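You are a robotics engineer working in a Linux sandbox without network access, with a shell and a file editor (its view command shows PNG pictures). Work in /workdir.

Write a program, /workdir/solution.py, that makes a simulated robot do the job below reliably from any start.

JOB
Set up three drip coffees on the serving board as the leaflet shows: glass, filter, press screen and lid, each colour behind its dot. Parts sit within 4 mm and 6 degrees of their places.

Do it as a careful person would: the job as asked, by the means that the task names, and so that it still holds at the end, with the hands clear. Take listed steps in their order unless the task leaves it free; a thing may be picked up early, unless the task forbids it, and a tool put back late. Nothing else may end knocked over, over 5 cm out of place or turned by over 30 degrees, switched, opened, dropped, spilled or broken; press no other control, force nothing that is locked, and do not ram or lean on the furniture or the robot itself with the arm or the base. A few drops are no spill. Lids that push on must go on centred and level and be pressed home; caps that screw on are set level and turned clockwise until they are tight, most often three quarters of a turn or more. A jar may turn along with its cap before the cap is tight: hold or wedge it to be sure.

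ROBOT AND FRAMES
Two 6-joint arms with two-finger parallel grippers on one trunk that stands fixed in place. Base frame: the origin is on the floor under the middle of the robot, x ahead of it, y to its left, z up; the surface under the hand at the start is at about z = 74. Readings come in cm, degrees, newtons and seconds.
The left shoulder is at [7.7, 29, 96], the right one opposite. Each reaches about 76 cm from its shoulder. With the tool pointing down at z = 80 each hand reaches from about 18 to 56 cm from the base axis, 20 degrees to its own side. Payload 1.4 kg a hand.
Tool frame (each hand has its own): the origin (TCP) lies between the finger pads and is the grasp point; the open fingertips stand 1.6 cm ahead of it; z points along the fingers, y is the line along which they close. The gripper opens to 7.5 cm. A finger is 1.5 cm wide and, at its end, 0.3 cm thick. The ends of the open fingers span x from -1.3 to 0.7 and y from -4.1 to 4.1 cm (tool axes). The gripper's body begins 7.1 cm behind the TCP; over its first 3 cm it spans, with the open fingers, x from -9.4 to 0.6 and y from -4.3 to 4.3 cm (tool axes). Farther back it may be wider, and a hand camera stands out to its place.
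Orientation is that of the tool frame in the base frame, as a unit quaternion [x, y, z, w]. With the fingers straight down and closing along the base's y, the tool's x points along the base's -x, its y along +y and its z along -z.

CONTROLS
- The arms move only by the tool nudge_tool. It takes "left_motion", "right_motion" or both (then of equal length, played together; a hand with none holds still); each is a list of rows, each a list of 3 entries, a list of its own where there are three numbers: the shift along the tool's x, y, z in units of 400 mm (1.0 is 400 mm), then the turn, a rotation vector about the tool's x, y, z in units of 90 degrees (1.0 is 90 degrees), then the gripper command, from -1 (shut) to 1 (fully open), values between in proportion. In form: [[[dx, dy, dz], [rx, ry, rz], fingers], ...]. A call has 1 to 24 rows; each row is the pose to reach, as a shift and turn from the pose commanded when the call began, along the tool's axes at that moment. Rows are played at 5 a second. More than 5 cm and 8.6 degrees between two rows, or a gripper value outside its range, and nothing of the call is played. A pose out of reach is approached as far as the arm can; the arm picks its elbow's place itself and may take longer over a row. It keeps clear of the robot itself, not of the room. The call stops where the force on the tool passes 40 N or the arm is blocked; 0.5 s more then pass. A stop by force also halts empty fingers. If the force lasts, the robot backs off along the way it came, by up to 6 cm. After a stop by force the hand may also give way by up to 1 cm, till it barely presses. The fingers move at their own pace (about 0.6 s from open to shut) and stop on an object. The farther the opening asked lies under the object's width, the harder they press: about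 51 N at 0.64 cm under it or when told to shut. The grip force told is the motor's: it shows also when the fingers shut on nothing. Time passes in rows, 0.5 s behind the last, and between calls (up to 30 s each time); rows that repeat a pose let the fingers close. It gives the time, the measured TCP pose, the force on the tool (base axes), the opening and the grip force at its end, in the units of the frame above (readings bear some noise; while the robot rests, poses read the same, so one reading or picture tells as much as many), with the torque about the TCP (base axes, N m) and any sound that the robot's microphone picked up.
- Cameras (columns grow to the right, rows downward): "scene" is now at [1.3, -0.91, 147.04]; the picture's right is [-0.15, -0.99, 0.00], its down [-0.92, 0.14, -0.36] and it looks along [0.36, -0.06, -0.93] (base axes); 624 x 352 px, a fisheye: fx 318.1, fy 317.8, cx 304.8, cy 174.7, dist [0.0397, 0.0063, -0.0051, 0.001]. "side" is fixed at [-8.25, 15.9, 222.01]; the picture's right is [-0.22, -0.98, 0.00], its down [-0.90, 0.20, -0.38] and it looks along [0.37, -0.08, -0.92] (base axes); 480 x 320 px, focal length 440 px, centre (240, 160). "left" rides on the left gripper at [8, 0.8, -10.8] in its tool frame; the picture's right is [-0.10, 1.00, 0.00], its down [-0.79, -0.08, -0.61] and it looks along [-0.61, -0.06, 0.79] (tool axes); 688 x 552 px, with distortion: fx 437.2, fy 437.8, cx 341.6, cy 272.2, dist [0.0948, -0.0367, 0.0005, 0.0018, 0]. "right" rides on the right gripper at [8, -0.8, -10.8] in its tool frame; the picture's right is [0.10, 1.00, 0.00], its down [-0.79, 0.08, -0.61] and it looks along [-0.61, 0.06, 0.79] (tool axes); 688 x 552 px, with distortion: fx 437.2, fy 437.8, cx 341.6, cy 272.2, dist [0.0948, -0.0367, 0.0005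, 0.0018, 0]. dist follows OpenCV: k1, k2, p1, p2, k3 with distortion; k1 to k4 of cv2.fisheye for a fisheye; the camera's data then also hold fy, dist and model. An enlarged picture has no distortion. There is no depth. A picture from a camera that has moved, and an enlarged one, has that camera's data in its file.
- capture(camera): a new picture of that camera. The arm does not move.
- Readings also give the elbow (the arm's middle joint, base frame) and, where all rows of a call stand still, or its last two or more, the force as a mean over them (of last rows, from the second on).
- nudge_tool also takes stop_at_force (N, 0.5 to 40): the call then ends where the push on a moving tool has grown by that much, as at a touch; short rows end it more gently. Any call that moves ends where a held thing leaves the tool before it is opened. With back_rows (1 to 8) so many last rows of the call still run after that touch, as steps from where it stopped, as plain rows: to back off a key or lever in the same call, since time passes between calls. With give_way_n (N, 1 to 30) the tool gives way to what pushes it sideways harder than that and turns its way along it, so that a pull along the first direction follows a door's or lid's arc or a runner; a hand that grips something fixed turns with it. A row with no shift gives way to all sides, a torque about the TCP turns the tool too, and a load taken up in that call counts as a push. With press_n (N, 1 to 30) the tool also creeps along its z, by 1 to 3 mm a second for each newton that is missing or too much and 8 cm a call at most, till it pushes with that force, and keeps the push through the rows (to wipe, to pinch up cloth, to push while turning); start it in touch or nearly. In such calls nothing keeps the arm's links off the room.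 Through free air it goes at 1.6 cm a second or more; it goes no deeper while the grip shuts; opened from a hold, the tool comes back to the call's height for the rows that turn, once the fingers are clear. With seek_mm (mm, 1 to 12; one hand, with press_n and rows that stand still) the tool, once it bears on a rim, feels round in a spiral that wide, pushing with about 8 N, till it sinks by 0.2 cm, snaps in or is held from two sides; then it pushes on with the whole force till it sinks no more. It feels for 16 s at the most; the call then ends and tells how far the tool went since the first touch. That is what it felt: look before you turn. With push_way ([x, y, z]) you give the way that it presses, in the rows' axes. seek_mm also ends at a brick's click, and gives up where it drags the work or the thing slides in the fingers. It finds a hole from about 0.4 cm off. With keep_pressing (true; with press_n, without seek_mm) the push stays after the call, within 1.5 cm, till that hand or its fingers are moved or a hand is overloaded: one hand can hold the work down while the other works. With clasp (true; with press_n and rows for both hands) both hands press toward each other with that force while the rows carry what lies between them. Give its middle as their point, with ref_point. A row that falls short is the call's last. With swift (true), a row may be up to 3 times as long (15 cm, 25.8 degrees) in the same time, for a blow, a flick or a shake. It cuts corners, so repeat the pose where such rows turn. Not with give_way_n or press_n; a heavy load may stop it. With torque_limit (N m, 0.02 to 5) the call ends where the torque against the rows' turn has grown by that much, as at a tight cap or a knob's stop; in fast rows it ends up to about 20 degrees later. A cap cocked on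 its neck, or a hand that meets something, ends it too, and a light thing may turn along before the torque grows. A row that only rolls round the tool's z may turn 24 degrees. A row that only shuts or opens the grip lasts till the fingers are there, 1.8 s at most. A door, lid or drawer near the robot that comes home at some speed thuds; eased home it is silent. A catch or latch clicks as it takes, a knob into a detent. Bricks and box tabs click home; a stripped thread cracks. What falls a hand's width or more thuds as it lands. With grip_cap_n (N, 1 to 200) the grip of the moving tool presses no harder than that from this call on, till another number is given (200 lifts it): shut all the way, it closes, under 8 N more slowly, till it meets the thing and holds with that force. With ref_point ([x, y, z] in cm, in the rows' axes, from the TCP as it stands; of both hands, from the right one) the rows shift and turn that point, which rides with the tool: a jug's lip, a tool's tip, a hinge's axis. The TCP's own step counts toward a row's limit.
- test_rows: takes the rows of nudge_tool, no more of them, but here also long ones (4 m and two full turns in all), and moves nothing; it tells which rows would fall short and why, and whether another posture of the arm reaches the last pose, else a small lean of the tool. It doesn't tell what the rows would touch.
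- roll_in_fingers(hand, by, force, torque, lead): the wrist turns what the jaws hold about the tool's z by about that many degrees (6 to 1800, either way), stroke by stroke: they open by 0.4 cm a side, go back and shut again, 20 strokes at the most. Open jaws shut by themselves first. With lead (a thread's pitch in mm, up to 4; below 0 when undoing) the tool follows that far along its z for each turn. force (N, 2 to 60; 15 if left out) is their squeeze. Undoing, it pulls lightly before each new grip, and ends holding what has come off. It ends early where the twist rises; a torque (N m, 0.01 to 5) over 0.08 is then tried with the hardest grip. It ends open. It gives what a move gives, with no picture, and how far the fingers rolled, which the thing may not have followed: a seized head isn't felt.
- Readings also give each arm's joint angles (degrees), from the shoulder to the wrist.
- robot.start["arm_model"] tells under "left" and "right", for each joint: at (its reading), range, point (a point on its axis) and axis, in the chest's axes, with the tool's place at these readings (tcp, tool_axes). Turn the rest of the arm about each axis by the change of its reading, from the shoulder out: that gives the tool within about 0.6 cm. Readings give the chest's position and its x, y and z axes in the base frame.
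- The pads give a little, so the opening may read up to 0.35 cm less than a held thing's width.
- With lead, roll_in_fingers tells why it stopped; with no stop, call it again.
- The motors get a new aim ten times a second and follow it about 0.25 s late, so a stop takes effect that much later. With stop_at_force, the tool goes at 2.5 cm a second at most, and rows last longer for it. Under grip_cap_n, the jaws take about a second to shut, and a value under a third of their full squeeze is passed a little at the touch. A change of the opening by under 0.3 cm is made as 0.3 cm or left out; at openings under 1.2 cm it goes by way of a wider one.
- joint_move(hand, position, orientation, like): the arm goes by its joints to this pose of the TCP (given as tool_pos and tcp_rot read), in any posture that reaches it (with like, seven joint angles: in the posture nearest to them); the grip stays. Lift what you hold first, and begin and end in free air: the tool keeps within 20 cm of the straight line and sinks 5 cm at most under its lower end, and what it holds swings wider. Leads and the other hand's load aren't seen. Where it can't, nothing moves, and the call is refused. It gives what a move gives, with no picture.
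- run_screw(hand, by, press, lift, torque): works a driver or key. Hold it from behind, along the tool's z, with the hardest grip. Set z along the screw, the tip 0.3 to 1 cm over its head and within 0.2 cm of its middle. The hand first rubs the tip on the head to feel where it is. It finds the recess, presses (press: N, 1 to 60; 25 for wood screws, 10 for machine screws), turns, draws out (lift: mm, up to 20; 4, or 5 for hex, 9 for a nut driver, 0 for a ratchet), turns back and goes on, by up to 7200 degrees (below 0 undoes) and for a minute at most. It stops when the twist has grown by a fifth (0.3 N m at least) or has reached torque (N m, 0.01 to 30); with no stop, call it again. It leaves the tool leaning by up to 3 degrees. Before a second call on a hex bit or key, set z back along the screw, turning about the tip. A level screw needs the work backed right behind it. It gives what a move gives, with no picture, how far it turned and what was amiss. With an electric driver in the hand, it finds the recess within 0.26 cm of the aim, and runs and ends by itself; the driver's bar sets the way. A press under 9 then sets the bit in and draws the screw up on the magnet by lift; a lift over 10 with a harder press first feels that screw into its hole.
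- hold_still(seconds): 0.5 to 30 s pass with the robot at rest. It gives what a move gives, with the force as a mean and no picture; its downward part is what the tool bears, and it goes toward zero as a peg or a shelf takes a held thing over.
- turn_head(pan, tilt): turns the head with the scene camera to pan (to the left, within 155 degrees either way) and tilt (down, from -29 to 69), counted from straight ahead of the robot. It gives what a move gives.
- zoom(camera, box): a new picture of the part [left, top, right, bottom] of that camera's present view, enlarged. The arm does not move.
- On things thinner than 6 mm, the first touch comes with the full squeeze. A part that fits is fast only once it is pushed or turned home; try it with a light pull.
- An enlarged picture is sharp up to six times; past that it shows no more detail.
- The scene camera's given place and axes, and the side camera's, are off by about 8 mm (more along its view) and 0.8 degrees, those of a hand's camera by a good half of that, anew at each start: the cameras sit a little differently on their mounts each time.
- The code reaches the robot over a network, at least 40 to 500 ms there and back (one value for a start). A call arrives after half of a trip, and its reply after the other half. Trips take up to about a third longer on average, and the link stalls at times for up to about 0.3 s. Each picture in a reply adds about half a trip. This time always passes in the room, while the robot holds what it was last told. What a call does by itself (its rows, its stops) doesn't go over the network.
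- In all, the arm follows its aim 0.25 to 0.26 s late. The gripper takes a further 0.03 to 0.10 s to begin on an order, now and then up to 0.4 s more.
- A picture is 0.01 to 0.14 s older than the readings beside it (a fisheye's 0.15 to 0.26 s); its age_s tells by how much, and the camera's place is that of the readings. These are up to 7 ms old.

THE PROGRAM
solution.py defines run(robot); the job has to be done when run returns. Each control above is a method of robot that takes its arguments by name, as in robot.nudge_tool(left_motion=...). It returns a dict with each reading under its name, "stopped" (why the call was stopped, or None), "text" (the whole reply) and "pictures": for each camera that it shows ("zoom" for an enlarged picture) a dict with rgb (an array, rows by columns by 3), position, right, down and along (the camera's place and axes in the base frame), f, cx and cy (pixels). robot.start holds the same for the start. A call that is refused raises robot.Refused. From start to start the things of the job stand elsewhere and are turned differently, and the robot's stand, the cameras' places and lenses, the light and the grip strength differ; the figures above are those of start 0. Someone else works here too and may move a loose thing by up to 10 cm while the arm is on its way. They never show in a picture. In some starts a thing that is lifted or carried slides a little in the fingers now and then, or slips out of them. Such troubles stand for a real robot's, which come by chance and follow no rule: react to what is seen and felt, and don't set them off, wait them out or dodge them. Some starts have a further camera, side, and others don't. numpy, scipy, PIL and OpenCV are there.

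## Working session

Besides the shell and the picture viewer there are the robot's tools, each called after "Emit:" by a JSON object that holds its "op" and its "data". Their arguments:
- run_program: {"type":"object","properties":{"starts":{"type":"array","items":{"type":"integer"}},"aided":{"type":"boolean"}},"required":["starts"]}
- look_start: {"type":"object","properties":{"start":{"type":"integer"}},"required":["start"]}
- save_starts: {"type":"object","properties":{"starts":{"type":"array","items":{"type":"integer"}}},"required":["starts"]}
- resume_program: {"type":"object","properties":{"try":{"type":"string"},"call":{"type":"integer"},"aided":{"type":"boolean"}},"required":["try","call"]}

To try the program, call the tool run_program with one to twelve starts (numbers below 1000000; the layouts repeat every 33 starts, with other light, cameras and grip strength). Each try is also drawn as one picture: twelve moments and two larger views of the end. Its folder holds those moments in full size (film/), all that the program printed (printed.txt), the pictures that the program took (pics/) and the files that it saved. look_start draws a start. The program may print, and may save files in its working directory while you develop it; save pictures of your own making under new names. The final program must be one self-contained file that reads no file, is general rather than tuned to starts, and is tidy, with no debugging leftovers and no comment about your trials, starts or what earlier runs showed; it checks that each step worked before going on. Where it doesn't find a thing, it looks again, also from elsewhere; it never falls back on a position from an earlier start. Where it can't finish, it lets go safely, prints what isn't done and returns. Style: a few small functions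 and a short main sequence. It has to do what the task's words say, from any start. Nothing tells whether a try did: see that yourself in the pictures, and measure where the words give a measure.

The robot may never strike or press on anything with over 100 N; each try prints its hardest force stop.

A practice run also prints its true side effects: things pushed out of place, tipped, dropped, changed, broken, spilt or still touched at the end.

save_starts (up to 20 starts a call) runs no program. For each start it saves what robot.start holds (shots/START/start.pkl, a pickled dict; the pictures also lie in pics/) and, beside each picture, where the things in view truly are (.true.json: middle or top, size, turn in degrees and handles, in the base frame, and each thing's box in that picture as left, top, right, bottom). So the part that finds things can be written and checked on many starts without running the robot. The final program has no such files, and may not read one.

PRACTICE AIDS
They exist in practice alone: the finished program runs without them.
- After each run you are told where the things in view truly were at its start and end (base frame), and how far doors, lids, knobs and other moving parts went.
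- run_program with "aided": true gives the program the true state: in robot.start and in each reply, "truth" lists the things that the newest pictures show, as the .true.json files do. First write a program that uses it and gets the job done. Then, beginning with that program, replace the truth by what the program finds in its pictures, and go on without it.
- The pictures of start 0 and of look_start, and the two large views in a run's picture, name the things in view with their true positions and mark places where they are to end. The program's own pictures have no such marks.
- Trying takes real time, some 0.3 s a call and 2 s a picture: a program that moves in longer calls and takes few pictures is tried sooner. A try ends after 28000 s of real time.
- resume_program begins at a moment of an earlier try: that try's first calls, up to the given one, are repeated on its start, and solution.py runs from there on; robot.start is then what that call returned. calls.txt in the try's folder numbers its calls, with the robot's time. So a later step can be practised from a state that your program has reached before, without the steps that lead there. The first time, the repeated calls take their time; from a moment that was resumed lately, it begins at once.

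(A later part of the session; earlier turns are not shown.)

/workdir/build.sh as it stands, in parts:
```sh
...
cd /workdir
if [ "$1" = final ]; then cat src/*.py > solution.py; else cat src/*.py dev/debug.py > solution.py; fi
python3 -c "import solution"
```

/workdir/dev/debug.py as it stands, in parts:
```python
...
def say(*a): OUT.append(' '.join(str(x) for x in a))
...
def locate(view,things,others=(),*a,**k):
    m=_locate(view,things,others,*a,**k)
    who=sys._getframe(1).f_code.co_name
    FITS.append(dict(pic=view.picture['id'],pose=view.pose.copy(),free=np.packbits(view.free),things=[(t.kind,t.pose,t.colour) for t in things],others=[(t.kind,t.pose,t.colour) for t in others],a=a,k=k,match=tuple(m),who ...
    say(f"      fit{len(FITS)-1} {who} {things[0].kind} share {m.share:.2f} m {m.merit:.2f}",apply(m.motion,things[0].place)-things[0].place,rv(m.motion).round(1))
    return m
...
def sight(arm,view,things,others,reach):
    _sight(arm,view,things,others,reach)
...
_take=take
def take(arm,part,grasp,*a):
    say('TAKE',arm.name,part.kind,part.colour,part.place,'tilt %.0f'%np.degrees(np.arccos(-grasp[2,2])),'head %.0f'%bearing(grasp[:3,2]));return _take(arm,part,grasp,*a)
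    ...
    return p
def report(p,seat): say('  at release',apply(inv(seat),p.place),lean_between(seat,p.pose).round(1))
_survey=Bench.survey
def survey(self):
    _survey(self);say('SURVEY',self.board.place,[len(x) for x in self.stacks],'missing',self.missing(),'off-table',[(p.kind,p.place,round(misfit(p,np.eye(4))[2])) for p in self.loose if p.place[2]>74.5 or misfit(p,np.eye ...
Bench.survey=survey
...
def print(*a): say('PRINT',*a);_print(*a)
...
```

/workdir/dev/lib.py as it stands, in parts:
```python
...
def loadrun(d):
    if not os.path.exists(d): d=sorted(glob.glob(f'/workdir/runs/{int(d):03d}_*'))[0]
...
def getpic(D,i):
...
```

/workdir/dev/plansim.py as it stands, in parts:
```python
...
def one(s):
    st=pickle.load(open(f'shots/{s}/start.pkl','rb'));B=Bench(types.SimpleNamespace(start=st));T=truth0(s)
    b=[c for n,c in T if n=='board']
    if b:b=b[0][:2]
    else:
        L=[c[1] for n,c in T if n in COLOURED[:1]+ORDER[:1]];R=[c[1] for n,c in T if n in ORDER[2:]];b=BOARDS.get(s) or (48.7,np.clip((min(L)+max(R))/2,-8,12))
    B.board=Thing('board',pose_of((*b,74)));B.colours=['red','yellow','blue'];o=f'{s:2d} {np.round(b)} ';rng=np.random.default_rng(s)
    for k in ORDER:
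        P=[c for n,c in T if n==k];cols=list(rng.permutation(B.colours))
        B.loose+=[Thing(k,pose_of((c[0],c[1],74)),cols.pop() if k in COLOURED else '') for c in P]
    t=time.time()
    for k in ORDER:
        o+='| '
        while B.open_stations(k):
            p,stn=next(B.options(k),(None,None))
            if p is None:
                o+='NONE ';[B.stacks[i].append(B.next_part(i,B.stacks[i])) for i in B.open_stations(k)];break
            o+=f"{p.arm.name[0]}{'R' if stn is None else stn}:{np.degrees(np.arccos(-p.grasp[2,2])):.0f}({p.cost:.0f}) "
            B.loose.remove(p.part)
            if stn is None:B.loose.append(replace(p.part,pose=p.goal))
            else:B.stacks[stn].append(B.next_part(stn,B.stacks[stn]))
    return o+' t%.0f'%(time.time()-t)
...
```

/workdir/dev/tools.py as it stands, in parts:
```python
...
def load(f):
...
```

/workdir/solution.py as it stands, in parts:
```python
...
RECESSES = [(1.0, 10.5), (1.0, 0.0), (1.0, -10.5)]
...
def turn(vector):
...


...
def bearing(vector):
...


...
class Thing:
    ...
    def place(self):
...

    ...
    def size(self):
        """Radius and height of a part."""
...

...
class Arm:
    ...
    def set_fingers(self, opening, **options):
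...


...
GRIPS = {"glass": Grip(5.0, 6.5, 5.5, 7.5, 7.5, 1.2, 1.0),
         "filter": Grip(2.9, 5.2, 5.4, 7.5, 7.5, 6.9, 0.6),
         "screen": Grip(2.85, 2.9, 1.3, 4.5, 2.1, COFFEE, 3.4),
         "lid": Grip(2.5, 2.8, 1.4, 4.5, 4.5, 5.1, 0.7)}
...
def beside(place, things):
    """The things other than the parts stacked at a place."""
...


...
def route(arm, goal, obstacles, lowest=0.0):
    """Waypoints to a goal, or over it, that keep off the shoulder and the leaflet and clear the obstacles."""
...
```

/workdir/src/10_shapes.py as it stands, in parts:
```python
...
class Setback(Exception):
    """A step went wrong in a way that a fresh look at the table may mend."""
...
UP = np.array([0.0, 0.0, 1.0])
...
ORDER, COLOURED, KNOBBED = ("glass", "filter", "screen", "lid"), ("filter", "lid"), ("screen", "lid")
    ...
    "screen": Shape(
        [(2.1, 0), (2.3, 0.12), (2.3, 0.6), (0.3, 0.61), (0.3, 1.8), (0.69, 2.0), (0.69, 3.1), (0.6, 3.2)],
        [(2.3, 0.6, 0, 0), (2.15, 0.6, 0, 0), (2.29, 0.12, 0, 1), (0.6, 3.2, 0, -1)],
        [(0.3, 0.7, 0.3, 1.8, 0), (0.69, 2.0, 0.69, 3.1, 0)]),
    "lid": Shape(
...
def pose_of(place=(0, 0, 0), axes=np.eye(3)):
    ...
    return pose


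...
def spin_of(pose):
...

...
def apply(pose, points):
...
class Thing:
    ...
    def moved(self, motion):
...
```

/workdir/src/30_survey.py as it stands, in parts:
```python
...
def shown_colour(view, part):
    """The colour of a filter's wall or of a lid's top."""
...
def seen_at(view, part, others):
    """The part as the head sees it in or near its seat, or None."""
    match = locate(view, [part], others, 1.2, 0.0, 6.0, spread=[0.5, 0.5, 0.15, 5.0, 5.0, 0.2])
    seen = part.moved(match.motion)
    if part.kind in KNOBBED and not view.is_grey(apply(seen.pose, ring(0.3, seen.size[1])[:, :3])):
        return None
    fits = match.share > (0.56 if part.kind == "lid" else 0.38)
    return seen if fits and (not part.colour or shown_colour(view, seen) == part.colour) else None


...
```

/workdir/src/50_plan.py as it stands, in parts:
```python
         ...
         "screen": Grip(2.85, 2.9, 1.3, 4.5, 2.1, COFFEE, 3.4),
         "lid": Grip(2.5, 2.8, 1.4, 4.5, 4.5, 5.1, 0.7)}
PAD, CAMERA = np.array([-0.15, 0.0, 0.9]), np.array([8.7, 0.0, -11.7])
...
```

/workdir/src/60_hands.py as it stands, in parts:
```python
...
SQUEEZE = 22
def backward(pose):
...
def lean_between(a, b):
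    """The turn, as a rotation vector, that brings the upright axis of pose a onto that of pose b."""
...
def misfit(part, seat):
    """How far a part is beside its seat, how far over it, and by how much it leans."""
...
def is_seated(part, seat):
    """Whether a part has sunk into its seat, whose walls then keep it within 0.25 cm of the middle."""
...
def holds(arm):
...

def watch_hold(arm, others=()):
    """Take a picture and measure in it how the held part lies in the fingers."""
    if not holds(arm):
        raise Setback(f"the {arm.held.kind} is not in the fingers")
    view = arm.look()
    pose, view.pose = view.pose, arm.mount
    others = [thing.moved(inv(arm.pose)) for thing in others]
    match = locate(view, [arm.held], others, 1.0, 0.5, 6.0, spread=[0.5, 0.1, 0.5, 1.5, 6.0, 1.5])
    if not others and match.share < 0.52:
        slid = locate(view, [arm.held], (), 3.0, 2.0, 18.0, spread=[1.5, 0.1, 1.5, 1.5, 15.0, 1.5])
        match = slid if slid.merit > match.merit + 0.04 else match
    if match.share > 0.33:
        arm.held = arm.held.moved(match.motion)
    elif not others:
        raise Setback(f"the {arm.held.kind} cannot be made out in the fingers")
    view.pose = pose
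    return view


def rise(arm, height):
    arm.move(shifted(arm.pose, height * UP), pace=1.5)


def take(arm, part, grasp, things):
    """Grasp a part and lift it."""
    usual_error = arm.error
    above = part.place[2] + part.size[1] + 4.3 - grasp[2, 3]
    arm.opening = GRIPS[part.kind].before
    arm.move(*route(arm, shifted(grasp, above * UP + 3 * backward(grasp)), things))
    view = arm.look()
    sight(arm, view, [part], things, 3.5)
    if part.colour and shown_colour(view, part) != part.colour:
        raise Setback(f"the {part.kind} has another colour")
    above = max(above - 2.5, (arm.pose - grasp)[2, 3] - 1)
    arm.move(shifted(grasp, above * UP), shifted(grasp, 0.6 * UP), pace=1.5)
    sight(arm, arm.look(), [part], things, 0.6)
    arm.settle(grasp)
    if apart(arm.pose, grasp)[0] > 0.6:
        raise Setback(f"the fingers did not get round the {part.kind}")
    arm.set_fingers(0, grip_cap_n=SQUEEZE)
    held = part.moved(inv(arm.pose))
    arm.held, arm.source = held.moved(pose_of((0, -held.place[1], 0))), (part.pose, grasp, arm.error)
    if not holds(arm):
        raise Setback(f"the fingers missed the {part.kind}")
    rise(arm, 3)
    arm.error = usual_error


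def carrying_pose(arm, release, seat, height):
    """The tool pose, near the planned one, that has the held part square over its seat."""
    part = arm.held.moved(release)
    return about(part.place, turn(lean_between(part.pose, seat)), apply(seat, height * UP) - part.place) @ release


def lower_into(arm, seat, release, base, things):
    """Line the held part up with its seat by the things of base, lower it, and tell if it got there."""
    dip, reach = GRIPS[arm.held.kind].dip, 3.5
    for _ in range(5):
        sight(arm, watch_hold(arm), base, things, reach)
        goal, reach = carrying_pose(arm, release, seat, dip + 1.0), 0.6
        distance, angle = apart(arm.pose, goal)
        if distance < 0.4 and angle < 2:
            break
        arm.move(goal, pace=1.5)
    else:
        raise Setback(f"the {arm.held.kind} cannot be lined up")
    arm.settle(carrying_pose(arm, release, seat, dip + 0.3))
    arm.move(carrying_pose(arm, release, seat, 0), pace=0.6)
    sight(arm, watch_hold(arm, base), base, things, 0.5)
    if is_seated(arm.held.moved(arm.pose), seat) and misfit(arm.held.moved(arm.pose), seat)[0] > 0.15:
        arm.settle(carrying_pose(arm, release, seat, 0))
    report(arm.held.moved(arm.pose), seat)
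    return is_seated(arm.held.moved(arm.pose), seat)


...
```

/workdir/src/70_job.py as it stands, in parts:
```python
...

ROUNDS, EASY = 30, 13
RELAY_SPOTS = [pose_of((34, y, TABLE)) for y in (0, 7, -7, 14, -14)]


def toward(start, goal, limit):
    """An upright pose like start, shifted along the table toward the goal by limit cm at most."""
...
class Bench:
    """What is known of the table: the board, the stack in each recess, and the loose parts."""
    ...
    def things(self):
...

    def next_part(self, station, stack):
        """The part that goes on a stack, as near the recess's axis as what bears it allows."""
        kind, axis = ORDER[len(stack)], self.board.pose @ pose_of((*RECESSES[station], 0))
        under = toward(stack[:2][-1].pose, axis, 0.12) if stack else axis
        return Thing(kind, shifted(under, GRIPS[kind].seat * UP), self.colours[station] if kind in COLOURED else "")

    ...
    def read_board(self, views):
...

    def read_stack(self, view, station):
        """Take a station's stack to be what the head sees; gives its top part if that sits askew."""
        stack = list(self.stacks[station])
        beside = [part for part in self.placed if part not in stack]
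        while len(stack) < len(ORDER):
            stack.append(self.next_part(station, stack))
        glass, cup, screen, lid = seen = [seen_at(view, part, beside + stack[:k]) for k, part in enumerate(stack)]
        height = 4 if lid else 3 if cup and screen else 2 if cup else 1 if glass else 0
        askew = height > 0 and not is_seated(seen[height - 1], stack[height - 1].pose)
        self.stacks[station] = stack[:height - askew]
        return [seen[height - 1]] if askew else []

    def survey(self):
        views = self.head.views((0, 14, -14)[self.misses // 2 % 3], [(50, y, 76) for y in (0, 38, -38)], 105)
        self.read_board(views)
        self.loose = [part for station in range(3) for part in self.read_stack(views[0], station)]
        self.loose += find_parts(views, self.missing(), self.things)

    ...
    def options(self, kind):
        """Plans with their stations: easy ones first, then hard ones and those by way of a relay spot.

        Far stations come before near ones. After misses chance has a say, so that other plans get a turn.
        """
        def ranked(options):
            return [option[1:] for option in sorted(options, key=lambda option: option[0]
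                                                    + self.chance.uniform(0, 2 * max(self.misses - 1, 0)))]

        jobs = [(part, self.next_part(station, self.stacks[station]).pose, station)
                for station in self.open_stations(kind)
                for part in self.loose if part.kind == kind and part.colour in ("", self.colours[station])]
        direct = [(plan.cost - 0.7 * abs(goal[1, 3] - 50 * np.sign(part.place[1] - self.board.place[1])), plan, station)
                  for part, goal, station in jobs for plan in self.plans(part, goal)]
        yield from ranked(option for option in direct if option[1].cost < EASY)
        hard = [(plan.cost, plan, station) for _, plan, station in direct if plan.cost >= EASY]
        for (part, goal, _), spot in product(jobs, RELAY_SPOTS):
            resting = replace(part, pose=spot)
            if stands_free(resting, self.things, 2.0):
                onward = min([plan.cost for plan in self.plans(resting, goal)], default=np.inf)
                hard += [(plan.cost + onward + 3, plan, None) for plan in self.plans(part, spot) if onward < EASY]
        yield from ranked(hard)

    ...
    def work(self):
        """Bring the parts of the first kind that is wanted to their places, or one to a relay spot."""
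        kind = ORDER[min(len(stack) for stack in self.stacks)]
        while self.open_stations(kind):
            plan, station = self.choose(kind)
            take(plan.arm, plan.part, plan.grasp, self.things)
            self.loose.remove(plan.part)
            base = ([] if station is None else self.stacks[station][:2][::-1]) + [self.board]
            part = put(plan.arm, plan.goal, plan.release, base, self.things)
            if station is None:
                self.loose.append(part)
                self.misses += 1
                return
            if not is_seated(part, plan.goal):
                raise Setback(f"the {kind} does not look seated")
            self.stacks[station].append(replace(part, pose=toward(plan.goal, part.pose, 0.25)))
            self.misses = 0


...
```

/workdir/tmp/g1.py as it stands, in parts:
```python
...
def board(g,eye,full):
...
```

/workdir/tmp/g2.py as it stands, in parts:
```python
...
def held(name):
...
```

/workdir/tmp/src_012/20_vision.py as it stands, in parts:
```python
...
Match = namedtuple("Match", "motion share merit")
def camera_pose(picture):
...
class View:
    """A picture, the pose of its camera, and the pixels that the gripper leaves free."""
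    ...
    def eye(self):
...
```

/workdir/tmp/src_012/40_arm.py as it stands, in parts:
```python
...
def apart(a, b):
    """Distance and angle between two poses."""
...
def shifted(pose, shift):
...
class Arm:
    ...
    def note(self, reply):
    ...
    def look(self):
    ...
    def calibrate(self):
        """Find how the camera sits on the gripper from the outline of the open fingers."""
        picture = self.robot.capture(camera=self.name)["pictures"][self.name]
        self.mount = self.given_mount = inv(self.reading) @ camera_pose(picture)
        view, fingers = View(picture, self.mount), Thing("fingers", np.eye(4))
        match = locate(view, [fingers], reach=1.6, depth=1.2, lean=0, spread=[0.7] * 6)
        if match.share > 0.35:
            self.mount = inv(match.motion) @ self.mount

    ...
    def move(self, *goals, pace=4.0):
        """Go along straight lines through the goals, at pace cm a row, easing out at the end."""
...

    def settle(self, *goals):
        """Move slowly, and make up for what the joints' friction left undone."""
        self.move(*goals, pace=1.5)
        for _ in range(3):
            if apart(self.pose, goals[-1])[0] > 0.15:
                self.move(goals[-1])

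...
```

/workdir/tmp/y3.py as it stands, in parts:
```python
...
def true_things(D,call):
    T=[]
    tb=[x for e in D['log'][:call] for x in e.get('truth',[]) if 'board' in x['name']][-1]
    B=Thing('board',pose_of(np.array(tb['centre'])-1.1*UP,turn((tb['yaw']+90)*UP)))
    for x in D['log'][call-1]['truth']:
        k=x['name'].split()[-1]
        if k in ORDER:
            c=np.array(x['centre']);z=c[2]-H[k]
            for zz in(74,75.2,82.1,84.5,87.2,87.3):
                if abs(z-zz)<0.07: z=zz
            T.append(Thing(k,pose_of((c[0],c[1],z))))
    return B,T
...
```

```bash
cd /workdir && cat > tmp/y7.py <<'E'
exec(open('/workdir/dev/lib.py').read())
for d in sorted(glob.glob(f'runs/{sys.argv[1]}_*'))[:5]:
    D=loadrun(d);L=D['log'];R={'left':[],'right':[]};first={}
    pic={p['call']:p for p in D['pics']};lastq={}
    for i,e in enumerate(L):
        if 'left_tool_pos' in e:q=e
        if e['name']=='capture' and e['args']['camera']!='scene':
            h=e['args']['camera'];P=pose_of(q[h+'_tool_pos'],Rotation.from_quat(q[h+'_tcp_rot']).as_matrix())
            C=camera_pose(pic[e['n']]);M=inv(P)@C;R[h].append(np.r_[inv(M)[:3,3],spin_of(M)])
    for h in R:
        a=np.array(R[h]);print(d[-8:],h,'first-median',np.round(a[0]-np.median(a,0),3),'sd',np.round(a.std(0),3),'median',np.median(a,0))
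p=D['pics'][0];print({k:v for k,v in p.items() if k!='rgb'})
E
python3 tmp/y7.py 013
```

```text
_start11 left first-median [ 0.1  -0.06  0.02 -0.09 -0.02 -0.01] sd [0.04 0.03 0.02 0.08 0.05 0.06] median [ -0.02  -0.2   13.22 -28.45 -31.22  91.79]
_start11 right first-median [ 0.02  0.1   0.12 -0.06  0.03  0.1 ] sd [0.02 0.04 0.04 0.07 0.07 0.04] median [ -0.09  -0.32  13.46 -30.67 -27.63  81.14]
_start13 left first-median [-0.06 -0.03 -0.11 -0.12  0.   -0.02] sd [0.04 0.05 0.04 0.07 0.08 0.04] median [ -0.01  -0.15  13.48 -28.45 -31.35  91.78]
_start13 right first-median [ 0.03  0.02  0.   -0.06  0.07 -0.04] sd [0.03 0.04 0.03 0.07 0.08 0.05] median [  0.06  -0.31  13.48 -30.61 -27.7   81.09]
_start14 left first-median [-0.04 -0.07 -0.1  -0.16 -0.13  0.01] sd [0.03 0.04 0.04 0.07 0.07 0.04] median [ -0.05  -0.14  13.49 -28.4  -31.33  91.87]
_start14 right first-median [-0.04  0.03  0.02 -0.01 -0.02 -0.06] sd [0.02 0.03 0.03 0.06 0.06 0.05] median [  0.07  -0.31  13.5  -30.63 -27.72  81.19]
_start16 left first-median [ 0.08 -0.05 -0.03 -0.04  0.12  0.08] sd [0.03 0.02 0.02 0.07 0.06 0.05] median [ -0.03  -0.19  13.36 -28.36 -31.31  91.75]
_start16 right first-median [ 0.02  0.    0.03  0.01  0.02 -0.02] sd [0.03 0.03 0.02 0.06 0.06 0.05] median [ -0.06  -0.28  13.48 -30.53 -27.64  81.12]
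_start21 left first-median [ 0.02 -0.03  0.01  0.    0.06  0.05] sd [0.03 0.02 0.03 0.07 0.05 0.04] median [  0.04  -0.23  13.34 -28.43 -31.38  91.74]
_start21 right first-median [ 0.02  0.06  0.07 -0.08 -0.04 -0.01] sd [0.02 0.02 0.03 0.07 0.06 0.04] median [ -0.05  -0.33  13.44 -30.54 -27.73  81.07]
{'position': array([ 18.07,  47.09, 108.9 ]), 'right': array([0.1 , 1.  , 0.01]), 'down': array([ 0.79, -0.08,  0.61]), 'along': array([ 0.61, -0.05, -0.79]), 'f': 437.2, 'cx': 341.6, 'cy': 272.2, 'fy': 437.8, 'dist': array([ 0.09, -0.04,  0.  ,  0.  ,  0.  ]), 'model': 'radial', 'age_s': 0.04, 'id': 0, 'call': 2}
```

```bash
cd /workdir && python3 - <<'E'
def sub(f,a,b):
    s=open(f).read();assert s.count(a)==1,(f,a,s.count(a));open(f,'w').write(s.replace(a,b))
f='src/40_arm.py'
sub(f,'''from the outline of the open fingers."""
''','''from the outline of the open fingers."""
        self.note(self.robot.hold_still(seconds=1.5))
''')
sub(f,'''    def settle(self, *goals):
        """Move slowly, and make up for what the joints' friction left undone."""
        self.move(*goals, pace=1.5)
        for _ in range(3):
            if apart(self.pose, goals[-1])[0] > 0.15:
                self.move(goals[-1])''','''    def settle(self, goal, tolerance):
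        """Make up for what the joints' friction leaves undone; the height counts half."""
        for _ in range(6):
            if norm((goal - self.pose)[:3, 3] * (1, 1, 0.5)) > tolerance:
                self.move(goal, pace=0.6)''')
f='src/10_shapes.py'
sub(f,'''        [(2.1, 0), (2.3, 0.12), (2.3, 0.6), (0.3, 0.61), (0.3, 1.8), (0.69, 2.0), (0.69, 3.1), (0.6, 3.2)],
        [(2.3, 0.6, 0, 0), (2.15, 0.6, 0, 0), (2.29, 0.12, 0, 1), (0.6, 3.2, 0, -1)],
        [(0.3, 0.7, 0.3, 1.8, 0), (0.69, 2.0, 0.69, 3.1, 0)]),''','''        [(2.1, 0), (2.3, 0.12), (2.3, 0.6), (0.3, 0.61), (0.3, 1.8), (0.68, 2.0), (0.68, 3.1), (0.6, 3.2)],
        [(2.32, 0.6, 0, 0), (2.16, 0.6, 0, 0), (2.3, 0.12, 0, 1), (0.6, 3.2, 0, -1)],
        [(0.3, 0.7, 0.3, 1.8, 0), (0.68, 2.0, 0.68, 3.1, 0)]),''')
sub('src/50_plan.py','4.5, 4.5, 5.1, 0.7)','4.5, 4.5, 5.2, 0.6)')
f='src/60_hands.py'
s=open(f).read();a=s.index('def watch_hold');b=s.index('def rise')
s=s[:a]+'''def watch_hold(arm, others=(), doubts=(1.0, 3.0)):
    """Take a picture and measure in it how the held part lies in the fingers.

    The search widens by the doubts, in cm, and a wider one has to fit clearly better.
    """
    if not holds(arm):
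        raise Setback(f"the {arm.held.kind} is not in the fingers")
    view = arm.look()
    pose, view.pose = view.pose, arm.mount
    others, match = [thing.moved(inv(arm.pose)) for thing in others], Match(np.eye(4), 0.0, 0.0)
    for doubt in doubts:
        if match.share < 0.52:
            wider = locate(view, [arm.held], others, doubt, 0.6 * doubt, 6 * doubt,
                           spread=[doubt / 2, 0.1, doubt / 2, 1.5, 6 * doubt, 1.5])
            match = wider if wider.merit > match.merit + 0.05 else match
    if match.share > 0.33:
        arm.held = arm.held.moved(match.motion)
    elif not others:
        raise Setback(f"the {arm.held.kind} cannot be made out in the fingers")
    view.pose = pose
    return view


'''+s[b:]
open(f,'w').write(s)
sub(f,'arm.settle(grasp)','arm.settle(grasp, 0.18)')
sub(f,'''    arm.settle(carrying_pose(arm, release, seat, dip + 0.3))
    arm.move(carrying_pose(arm, release, seat, 0), pace=0.6)
    sight(arm, watch_hold(arm, base), base, things, 0.5)
    if is_seated(arm.held.moved(arm.pose), seat) and misfit(arm.held.moved(arm.pose), seat)[0] > 0.15:
        arm.settle(carrying_pose(arm, release, seat, 0))
    report(arm.held.moved(arm.pose), seat)
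    return is_seated(arm.held.moved(arm.pose), seat)''','''    arm.settle(carrying_pose(arm, release, seat, dip + 0.3), 0.13)
    arm.settle(carrying_pose(arm, release, seat, 0.08), 0.25)
    sight(arm, watch_hold(arm, base, (0.1, 1.0)), base, things, 0.3)
    if is_seated(arm.held.moved(arm.pose), shifted(seat, 0.15 * UP)):
        arm.settle(carrying_pose(arm, release, seat, 0.08), 0.1)
    return is_seated(arm.held.moved(arm.pose), seat)''')
f='dev/debug.py'
sub(f,'''def report(p,seat): say('  at release',apply(inv(seat),p.place),lean_between(seat,p.pose).round(1))''','''_lower=lower_into
def lower_into(arm,seat,*a):
    ok=_lower(arm,seat,*a);p=arm.held.moved(arm.pose);say('  at release',apply(inv(seat),p.place),lean_between(seat,p.pose).round(1),'' if ok else 'NOT SEATED');return ok''')
E
cat > tmp/y8.py <<'E'
exec(open('/workdir/tmp/y3.py').read().split('def samples')[0])
import types
from multiprocessing import Pool
def surveys(D):
    z=[i for i,p in enumerate(D['pics']) if 'dist' not in p];return [z[k:k+3] for k in range(0,len(z),3)]
def one(d):
    D=loadrun(d);R=[]
    B=Bench(types.SimpleNamespace(start=pickle.load(open(f'shots/0/start.pkl','rb'))))
    for n,S in enumerate(surveys(D)):
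        p=getpic(D,S[0]);V=[View(p,camera_pose(p)@B.head.mount)];TB,TT=true_things(D,p['call'])
        B.read_board(V)
        for st in range(3):B.read_stack(V[0],st)
        B.read_board(V)
        for st,stack in enumerate(B.stacks):
            for k,p in enumerate(stack):
                if k<len(stack)-2 or k==0 and len(stack)>1:continue
                m=locate(V[0],[p],[o for o in B.placed if o is not p],0.6,0,0,spread=[.4,.4,.01,.05,.05,.05])
                a=apply(inv(B.board.pose),p.moved(m.motion).place);t=min([apply(inv(TB.pose),t.place) for t in TT if t.kind==p.kind],key=lambda t:norm(t-a))
                R.append((k,len(stack),st,*(a-t)[:2],m.share))
    return R
R=np.array(sum(Pool(2).map(one,sorted(glob.glob(f'runs/{sys.argv[1]}_*'))),[]))
for k,n in sorted(set(map(tuple,R[:,:2].astype(int)))):
    r=R[(R[:,0]==k)&(R[:,1]==n)];print(ORDER[k],n,len(r),'err mean',r[:,3:5].mean(0),'sd',r[:,3:5].std(0),'max',abs(r[:,3:5]).max(0),'share',np.percentile(r[:,5],[0,50]))
E
python3 tmp/y8.py 013; python3 tmp/y5.py 013 | grep screen
```

```text
screen hover  [-0.05 -0.   -0.    0.66  0.53] [0.05 0.05 0.04] max [0.14 0.09 0.13] min shares [0.57 0.48]
screen low    [-0.04 -0.   -0.04  0.65  0.03] [0.06 0.04 0.05] max [0.22 0.09 0.11] min shares [0.58 0.  ]
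screen after  [ 0.17  0.01 -0.1   0.63  0.69] [0.19 0.04 0.1 ] max [0.63 0.1  0.37] min shares [0.5  0.56]multiprocessing.pool.RemoteTraceback: 
"""
Traceback (most recent call last):
  File "/workdir/tmp/y8.py", line 10, in one
    p=getpic(D,S[0]);V=[View(p,camera_pose(p)@B.head.mount)];TB,TT=true_things(D,p['call'])
                                                                   ~~~~~~~~~~~^^^^^^^^^^^^^
  File "<string>", line 5, in true_things
IndexError: list index out of range
"""

The above exception was the direct cause of the following exception:

Traceback (most recent call last):
  File "/workdir/tmp/y8.py", line 21, in <module>
    R=np.array(sum(Pool(2).map(one,sorted(glob.glob(f'runs/{sys.argv[1]}_*'))),[]))
                   ~~~~~~~~~~~^^^^^^^^^^^^^^^^^^^^^^^^^^^^^^^^^^^^^^^^^^^^^^^^
IndexError: list index out of range
```

```bash
cd /workdir && python3 - <<'E'
s=open('tmp/y3.py').read()
s=s.replace("tb=[x for e in D['log'][:call] for x in e.get('truth',[]) if 'board' in x['name']][-1]","tb=[x for e in D['log'][:max(call,30)] for x in e.get('truth',[]) if 'board' in x['name']][-1]")
open('tmp/y3.py','w').write(s)
E
python3 tmp/y8.py 013
```

```text
glass 1 36 err mean [ 0.03 -0.  ] sd [0.03 0.02] max [0.09 0.06] share [0.72 0.8 ]
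filter 2 40 err mean [0.06 0.01] sd [0.03 0.03] max [0.13 0.06] share [0.62 0.66]
filter 3 25 err mean [0.06 0.02] sd [0.04 0.03] max [0.13 0.07] share [0.56 0.61]
screen 3 25 err mean [0.07 0.02] sd [0.04 0.05] max [0.16 0.12] share [0.51 0.56]
screen 4 26 err mean [-0.03 -0.11] sd [0.14 0.11] max [0.3 0.3] share [0. 0.]
lid 4 26 err mean [0.02 0.01] sd [0.04 0.03] max [0.08 0.06] share [0.68 0.72]
```

```bash
cd /workdir && python3 - <<'E'
def sub(f,a,b):
    s=open(f).read();assert s.count(a)==1,(f,a,s.count(a));open(f,'w').write(s.replace(a,b))
f='src/30_survey.py'
sub(f,'''    match = locate(view, [part], others, 1.2, 0.0, 6.0, spread=[0.5, 0.5, 0.15, 5.0, 5.0, 0.2])
''','''    upright = locate(view, [part], others, 0.6, 0.0, 0.0, spread=[0.5, 0.5, 0.01, 0.05, 0.05, 0.05])
    leaning = locate(view, [part], others, 1.2, 0.0, 6.0, spread=[0.5, 0.5, 0.15, 5.0, 5.0, 0.2])
    match = leaning if leaning.merit > upright.merit + 0.05 else upright
''')
f='src/70_job.py'
s=open(f).read();a=s.index('    def read_stack');b=s.index('    def survey')
s=s[:a]+'''    def read_stack(self, view, station):
        """Take a station's stack to be what the head sees; gives its top part if that is out of place."""
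        stack = self.stacks[station]
        around = [part for part in self.placed if part not in stack]
        while len(stack) < len(ORDER):
            stack.append(self.next_part(station))
        glass, cup, screen, lid = seen = [seen_at(view, part, around + stack[:k]) for k, part in enumerate(stack)]
        del stack[4 if lid else 3 if cup and screen else 2 if cup else 1 if glass else 0:]
        if not stack:
            return []
        top, seat = seen[len(stack) - 1], stack.pop().pose
        if not is_seated(top, seat) or misfit(top, self.axis(station))[0] > OFF_AXIS[top.kind]:
            return [top]
        stack.append(replace(top, pose=toward(seat, top.pose, 1.0)))
        return []

'''+s[b:]
open(f,'w').write(s)
sub(f,'''    def next_part(self, station, stack):
        """The part that goes on a stack, as near the recess's axis as what bears it allows."""
        kind, axis = ORDER[len(stack)], self.board.pose @ pose_of((*RECESSES[station], 0))
''','''    def axis(self, station):
        return self.board.pose @ pose_of((*RECESSES[station], 0))

    def next_part(self, station):
        """The part that goes on a stack, as near the recess's axis as what bears it allows."""
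        stack, axis = self.stacks[station], self.axis(station)
        kind = ORDER[len(stack)]
''')
sub(f,'self.next_part(station, self.stacks[station]).pose','self.next_part(station).pose')
sub(f,'ROUNDS, EASY = 30, 13\n','ROUNDS, EASY = 30, 13\nOFF_AXIS = {"glass": 0.38, "filter": 0.33, "screen": 0.42, "lid": 0.38}\n')
sub(f,'''self.stacks[station].append(replace(part, pose=toward(plan.goal, part.pose, 0.25)))''','''self.stacks[station].append(replace(part, pose=plan.goal))''')
f='src/60_hands.py'
s=open(f).read();a=s.index('def take');b=s.index('def carrying_pose')
s=s[:a]+'''def take(arm, part, grasp, things):
    """Grasp a part, on the table or on a stack, and lift it."""
    usual_error, grip = arm.error, GRIPS[part.kind]
    column = [thing for thing in things[::-1] if thing not in beside(part.place, things)]
    above = part.place[2] + part.size[1] + 4.3 - grasp[2, 3]
    arm.opening = grip.before if len(column) == 1 else grip.after
    arm.move(*route(arm, shifted(grasp, above * UP + 3 * backward(grasp)), things))
    view = arm.look()
    sight(arm, view, column, things, 3.5)
    if part.colour and shown_colour(view, part) != part.colour:
        raise Setback(f"the {part.kind} has another colour")
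    above = max(above - 2.5, (arm.pose - grasp)[2, 3] - 1)
    arm.move(shifted(grasp, above * UP), shifted(grasp, 1.2 * UP), pace=1.5)
    sight(arm, arm.look(), column, things, 0.6)
    arm.settle(grasp, 0.18)
    if apart(arm.pose, grasp)[0] > 0.6:
        raise Setback(f"the fingers did not get round the {part.kind}")
    arm.set_fingers(0, grip_cap_n=SQUEEZE)
    _, _, axis, foot = (inv(arm.pose) @ part.pose)[:3].T
    arm.held = replace(part, pose=pose_of(foot * (1, 0, 1), turn((0, bearing(axis[[2, 0]]), 0))))
    arm.source = part.pose, grasp, arm.error
    if not holds(arm):
        raise Setback(f"the fingers missed the {part.kind}")
    rise(arm, max(3, grip.dip + 1))
    arm.error = usual_error


'''+s[b:]
open(f,'w').write(s)
s=open('dev/plansim.py').read().replace('B.next_part(i,B.stacks[i])','B.next_part(i)').replace('B.next_part(stn,B.stacks[stn])','B.next_part(stn)');open('dev/plansim.py','w').write(s)
f='dev/debug.py'
sub(f,'''[len(x) for x in self.stacks],''','''[len(x) for x in self.stacks],[apply(inv(self.axis(i)),x[-1].place)[:2] for i,x in enumerate(self.stacks) if x],''')
E
./build.sh; cat >> solution.py <<'E'
_read=Bench.read_stack
FORCED=set()
def read_stack(self,view,station):
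    r=_read(self,view,station);st=self.stacks[station]
    if not r and st and station==(len(st)+int(self.board.place[1]*10))%3 and len(st) not in FORCED:
        FORCED.add(len(st));say('FORCED',station,len(st));return [st.pop()]
    return r
Bench.read_stack=read_stack
E
```

```text
(no output)
```

Emit:
{"op": "run_program", "data": {"starts": [13,5,9,17,21,2], "aided": true}}

```text
start 13: the program ran to its end; ended at 792 s after 411 calls; force stops 0; side effects: none; picture: runs/015_start13/film.png
truly, at the start (base frame, cm): coffee glass middle [42.5, 15.2, 77.8], turned -106.0 degrees; coffee filter middle [35.5, 38.6, 76.9], turned 21.0 degrees; press screen middle [43.7, -31.7, 75.6], turned -83.0 degrees; filter lid middle [32.7, -43.3, 75.4], turned -95.0 degrees; coffee glass middle [55.4, 13.8, 77.8], turned -73.0 degrees; coffee filter middle [65.5, 23.9, 76.9], turned -70.0 degrees; press screen middle [59.6, -24.4, 75.6], turned 176.0 degrees; filter lid middle [49.1, -40.8, 75.4], turned -65.0 degrees; coffee glass middle [39.7, 23.5, 77.8], turned -94.0 degrees; coffee filter middle [61.9, 35.5, 76.9], turned -74.0 degrees; press screen middle [50.9, -31.2, 75.6], turned -110.0 degrees; filter lid middle [66.8, -46.3, 75.4], turned -90.0 degrees
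truly, at the end (base frame, cm): coffee glass middle [49.8, -18.6, 79.0], turned -144.0 degrees; coffee filter middle [49.6, 2.7, 85.0], turned -28.0 degrees; press screen middle [49.7, -7.9, 86.1], turned -53.0 degrees; filter lid middle [49.6, 2.6, 88.7], turned -33.0 degrees; coffee glass middle [49.6, 2.6, 79.0], turned -87.0 degrees; coffee filter middle [49.7, -8.0, 85.0], turned -105.0 degrees; press screen middle [49.8, 2.6, 86.1], turned 172.0 degrees; filter lid middle [49.6, -7.9, 88.7], turned -21.0 degrees; coffee glass middle [49.7, -8.2, 79.0], turned -124.0 degrees; coffee filter middle [49.8, -18.5, 85.0], turned -164.0 degrees; press screen middle [49.7, -18.5, 86.1], turned -90.0 degrees; filter lid middle [49.7, -18.6, 88.7], turned -60.0 degrees
Looking again: no screen is found within reach.
Looking again: no screen is found within reach.
calls 411 pics 144 cpu 124

start 5: the program ran to its end; ended at 842 s after 519 calls; force stops 0; side effects: none; picture: runs/015_start5/film.png
truly, at the start (base frame, cm): coffee glass middle [40.2, 15.8, 77.8], turned -125.0 degrees; coffee filter middle [38.9, 50.8, 76.9], turned -64.0 degrees; press screen middle [49.0, -13.7, 75.6], turned 84.0 degrees; filter lid middle [51.3, -40.5, 75.4], turned -99.0 degrees; coffee glass middle [65.0, 28.8, 77.8], turned -84.0 degrees; coffee filter middle [55.0, 41.4, 76.9], turned -101.0 degrees; press screen middle [65.1, -17.6, 75.6], turned -91.0 degrees; filter lid middle [67.8, -27.8, 75.4], turned -93.0 degrees; coffee glass middle [53.6, 31.1, 77.8], turned -100.0 degrees; coffee filter middle [72.6, 48.5, 76.9], turned -27.0 degrees; press screen middle [40.3, -24.0, 75.6], turned -89.0 degrees; filter lid middle [50.8, -28.6, 75.4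], turned 10.0 degrees
truly, at the end (base frame, cm): coffee glass middle [54.7, -3.5, 79.0], turned -152.0 degrees; coffee filter middle [54.7, 17.6, 85.0], turned -111.0 degrees; press screen middle [54.8, 6.8, 86.1], turned 91.0 degrees; filter lid middle [54.6, 17.7, 88.7], turned -5.0 degrees; coffee glass middle [54.7, 17.6, 79.0], turned -97.0 degrees; coffee filter middle [54.7, 6.9, 85.0], turned -141.0 degrees; press screen middle [54.8, -3.5, 86.1], turned -75.0 degrees; filter lid middle [54.8, 6.9, 88.7], turned -42.0 degrees; coffee glass middle [54.7, 6.9, 79.0], turned -126.0 degrees; coffee filter middle [54.7, -3.3, 85.0], turned -99.0 degrees; press screen middle [54.5, 17.6, 86.1], turned -48.0 degrees; filter lid middle [54.6, -3.3, 88.7], turned 42.0 degrees
Looking again: the glass is not where it was.
Looking again: the glass is not where it was.
Looking again: the glass is not where it was.
calls 519 pics 161 cpu 139

start 9: the program ran to its end; ended at 682 s after 436 calls; force stops 0; side effects: none; picture: runs/015_start9/film.png
truly, at the start (base frame, cm): coffee glass middle [35.2, 14.5, 77.8], turned -115.0 degrees; coffee filter middle [39.7, 34.6, 76.9], turned -91.0 degrees; press screen middle [47.1, -32.3, 75.6], turned -92.0 degrees; filter lid middle [35.7, -47.7, 75.4], turned -103.0 degrees; coffee glass middle [62.0, 13.3, 77.8], turned -94.0 degrees; coffee filter middle [46.3, 22.2, 76.9], turned -91.0 degrees; press screen middle [54.6, -29.8, 75.6], turned -71.0 degrees; filter lid middle [43.9, -41.8, 75.4], turned -87.0 degrees; coffee glass middle [52.5, 13.2, 77.8], turned -101.0 degrees; coffee filter middle [51.1, 40.6, 76.9], turned -116.0 degrees; press screen middle [34.7, -36.5, 75.6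], turned -56.0 degrees; filter lid middle [48.7, -56.5, 75.4], turned 48.0 degrees; serving board middle [48.7, -8.0, 75.1], turned -90.0 degrees
truly, at the end (base frame, cm): coffee glass middle [49.8, -18.4, 79.0], turned -168.0 degrees; coffee filter middle [49.7, 2.6, 85.0], turned -130.0 degrees; press screen middle [49.7, 2.5, 86.1], turned -47.0 degrees; filter lid middle [49.6, 2.6, 88.7], turned -32.0 degrees; coffee glass middle [49.5, -8.0, 79.0], turned -121.0 degrees; coffee filter middle [49.6, -7.9, 85.0], turned -122.0 degrees; press screen middle [49.7, -18.4, 86.1], turned -57.0 degrees; filter lid middle [49.7, -7.9, 88.7], turned -43.0 degrees; coffee glass middle [49.8, 2.5, 79.0], turned -112.0 degrees; coffee filter middle [49.8, -18.5, 85.0], turned 152.0 degrees; press screen middle [49.7, -7.9, 86.1], turned -18.0 degrees; filter lid middle [49.8, -18.4, 88.7], turned 95.0 degrees
Looking again: the glass is not where it was.
Looking again: the left arm did not get there (stopped in row 4 (left hand): the held thing left the tool; the commanded pose is now the measured one).
calls 436 pics 148 cpu 136

start 17: the program ran to its end; ended at 873 s after 429 calls; force stops 0; side effects: none; picture: runs/015_start17/film.png
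truly, at the start (base frame, cm): coffee glass middle [39.7, 16.0, 77.8], turned -29.0 degrees; coffee filter middle [39.2, 43.3, 76.9], turned -89.0 degrees; press screen middle [36.7, -3.1, 75.6], turned -94.0 degrees; filter lid middle [46.7, -29.0, 75.4], turned -108.0 degrees; coffee glass middle [49.5, 28.5, 77.8], turned -87.0 degrees; coffee filter middle [70.6, 37.4, 76.9], turned -111.0 degrees; press screen middle [49.2, -14.3, 75.6], turned -68.0 degrees; filter lid middle [64.9, -27.1, 75.4], turned -72.0 degrees; coffee glass middle [50.7, 38.2, 77.8], turned -94.0 degrees; coffee filter middle [68.9, 53.2, 76.9], turned -120.0 degrees; press screen middle [58.4, -16.3, 75.6], turned -62.0 degrees; filter lid middle [67.8, -37.3, 75.4], turned -63.0 degrees
truly, at the end (base frame, cm): coffee glass middle [54.8, -3.5, 79.0], turned -56.0 degrees; coffee filter middle [54.7, 17.5, 85.0], turned -127.0 degrees; press screen middle [49.2, 14.9, 77.8], turned -68.0 degrees; filter lid middle [46.7, -29.0, 75.4], turned -108.0 degrees; coffee glass middle [54.7, 6.9, 79.0], turned -115.0 degrees; coffee filter middle [54.7, 7.1, 85.0], turned -144.0 degrees; press screen middle [54.5, 17.4, 86.1], turned -48.0 degrees; filter lid middle [64.9, -27.1, 75.4], turned -72.0 degrees; coffee glass middle [54.8, 17.6, 79.0], turned -119.0 degrees; coffee filter middle [54.6, -3.4, 85.0], turned -175.0 degrees; press screen middle [54.5, -3.4, 86.1], turned -47.0 degrees; filter lid middle [67.8, -37.3, 75.4], turned -63.0 degrees
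Looking again: the left arm did not get there (stopped in row 5 (left hand): the held thing left the tool; the commanded pose is now the measured one).
Looking again: the left arm did not get there (stopped in row 11 (left hand): the held thing left the tool; the commanded pose is now the measured one).
Looking again: the filter is not where it was.
Looking again: the screen is not where it was.
Looking again: the screen is not where it was.
Looking again: no screen is found within reach.
Looking again: the screen is not where it was.
Looking again: the screen is not where it was.
Looking again: the screen is not where it was.
Looking again: the screen is not where it was.
Looking again: the screen is not where it was.
Looking again: the screen is not where it was.
Not done: red lid, screen, yellow lid, blue lid
calls 429 pics 158 cpu 166

start 21: the program ran to its end; ended at 577 s after 387 calls; force stops 0; side effects: none; picture: runs/015_start21/film.png
truly, at the start (base frame, cm): coffee glass middle [36.3, 14.6, 77.8], turned -89.0 degrees; coffee filter middle [44.8, 44.3, 76.9], turned -70.0 degrees; press screen middle [41.4, -18.1, 75.6], turned -104.0 degrees; filter lid middle [40.8, -42.4, 75.4], turned -66.0 degrees; coffee glass middle [53.3, 24.7, 77.8], turned -94.0 degrees; coffee filter middle [64.4, 32.7, 76.9], turned -123.0 degrees; press screen middle [54.8, -20.2, 75.6], turned -71.0 degrees; filter lid middle [61.9, -29.4, 75.4], turned -83.0 degrees; coffee glass middle [44.4, 29.8, 77.8], turned -101.0 degrees; coffee filter middle [58.3, 48.2, 76.9], turned -107.0 degrees; press screen middle [45.4, -32.3, 75.6], turned -119.0 degrees; filter lid middle [60.3, -38.3, 75.4], turned -82.0 degrees; serving board middle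 [48.7, 2.0, 75.1], turned -90.0 degrees; leaflet middle [71.7, 0.9, 87.3], turned -86.0 degrees
truly, at the end (base frame, cm): coffee glass middle [49.9, -8.5, 79.0], turned -122.0 degrees; coffee filter middle [49.7, 12.5, 85.0], turned -112.0 degrees; press screen middle [49.7, 12.4, 86.1], turned -72.0 degrees; filter lid middle [49.7, 12.4, 88.7], turned -3.0 degrees; coffee glass middle [49.8, 12.4, 79.0], turned -108.0 degrees; coffee filter middle [49.8, 2.0, 85.0], turned -159.0 degrees; press screen middle [49.8, -8.2, 86.1], turned -57.0 degrees; filter lid middle [49.9, 2.0, 88.7], turned -45.0 degrees; coffee glass middle [49.7, 1.9, 79.0], turned -136.0 degrees; coffee filter middle [49.8, -8.4, 85.0], turned 169.0 degrees; press screen middle [49.9, 2.0, 86.1], turned -78.0 degrees; filter lid middle [49.8, -8.3, 88.7], turned -47.0 degrees
Looking again: the screen is not where it was.
calls 387 pics 131 cpu 108

start 2: the program ran to its end; ended at 732 s after 372 calls; force stops 0; side effects: none; picture: runs/015_start2/film.png
truly, at the start (base frame, cm): coffee glass middle [44.0, 24.8, 77.8], turned -98.0 degrees; coffee filter middle [44.9, 45.7, 76.9], turned -93.0 degrees; press screen middle [35.6, -18.2, 75.6], turned -126.0 degrees; filter lid middle [43.7, -39.1, 75.4], turned -70.0 degrees; coffee glass middle [60.6, 22.6, 77.8], turned -115.0 degrees; coffee filter middle [55.4, 36.1, 76.9], turned -91.0 degrees; press screen middle [65.7, -18.1, 75.6], turned -116.0 degrees; filter lid middle [44.8, -22.6, 75.4], turned -102.0 degrees; coffee glass middle [33.7, 33.1, 77.8], turned -74.0 degrees; coffee filter middle [66.6, 42.1, 76.9], turned -102.0 degrees; press screen middle [32.1, -29.9, 75.6], turned -77.0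 degrees; filter lid middle [67.3, -36.2, 75.4], turned -100.0 degrees
truly, at the end (base frame, cm): coffee glass middle [49.7, 1.9, 79.0], turned -123.0 degrees; coffee filter middle [49.7, 12.5, 85.0], turned -138.0 degrees; press screen middle [49.7, 12.5, 86.1], turned -90.0 degrees; filter lid middle [49.7, 12.5, 88.7], turned -11.0 degrees; coffee glass middle [49.7, 12.5, 79.0], turned -128.0 degrees; coffee filter middle [49.6, 2.1, 85.0], turned -118.0 degrees; press screen middle [49.7, -8.5, 86.1], turned -104.0 degrees; filter lid middle [49.6, 2.2, 88.7], turned -77.0 degrees; coffee glass middle [49.7, -8.6, 79.0], turned -123.0 degrees; coffee filter middle [49.6, -8.6, 85.0], turned -138.0 degrees; press screen middle [49.5, 2.2, 86.1], turned -41.0 degrees; filter lid middle [49.7, -8.6, 88.7], turned -72.0 degrees
calls 372 pics 126 cpu 99
```

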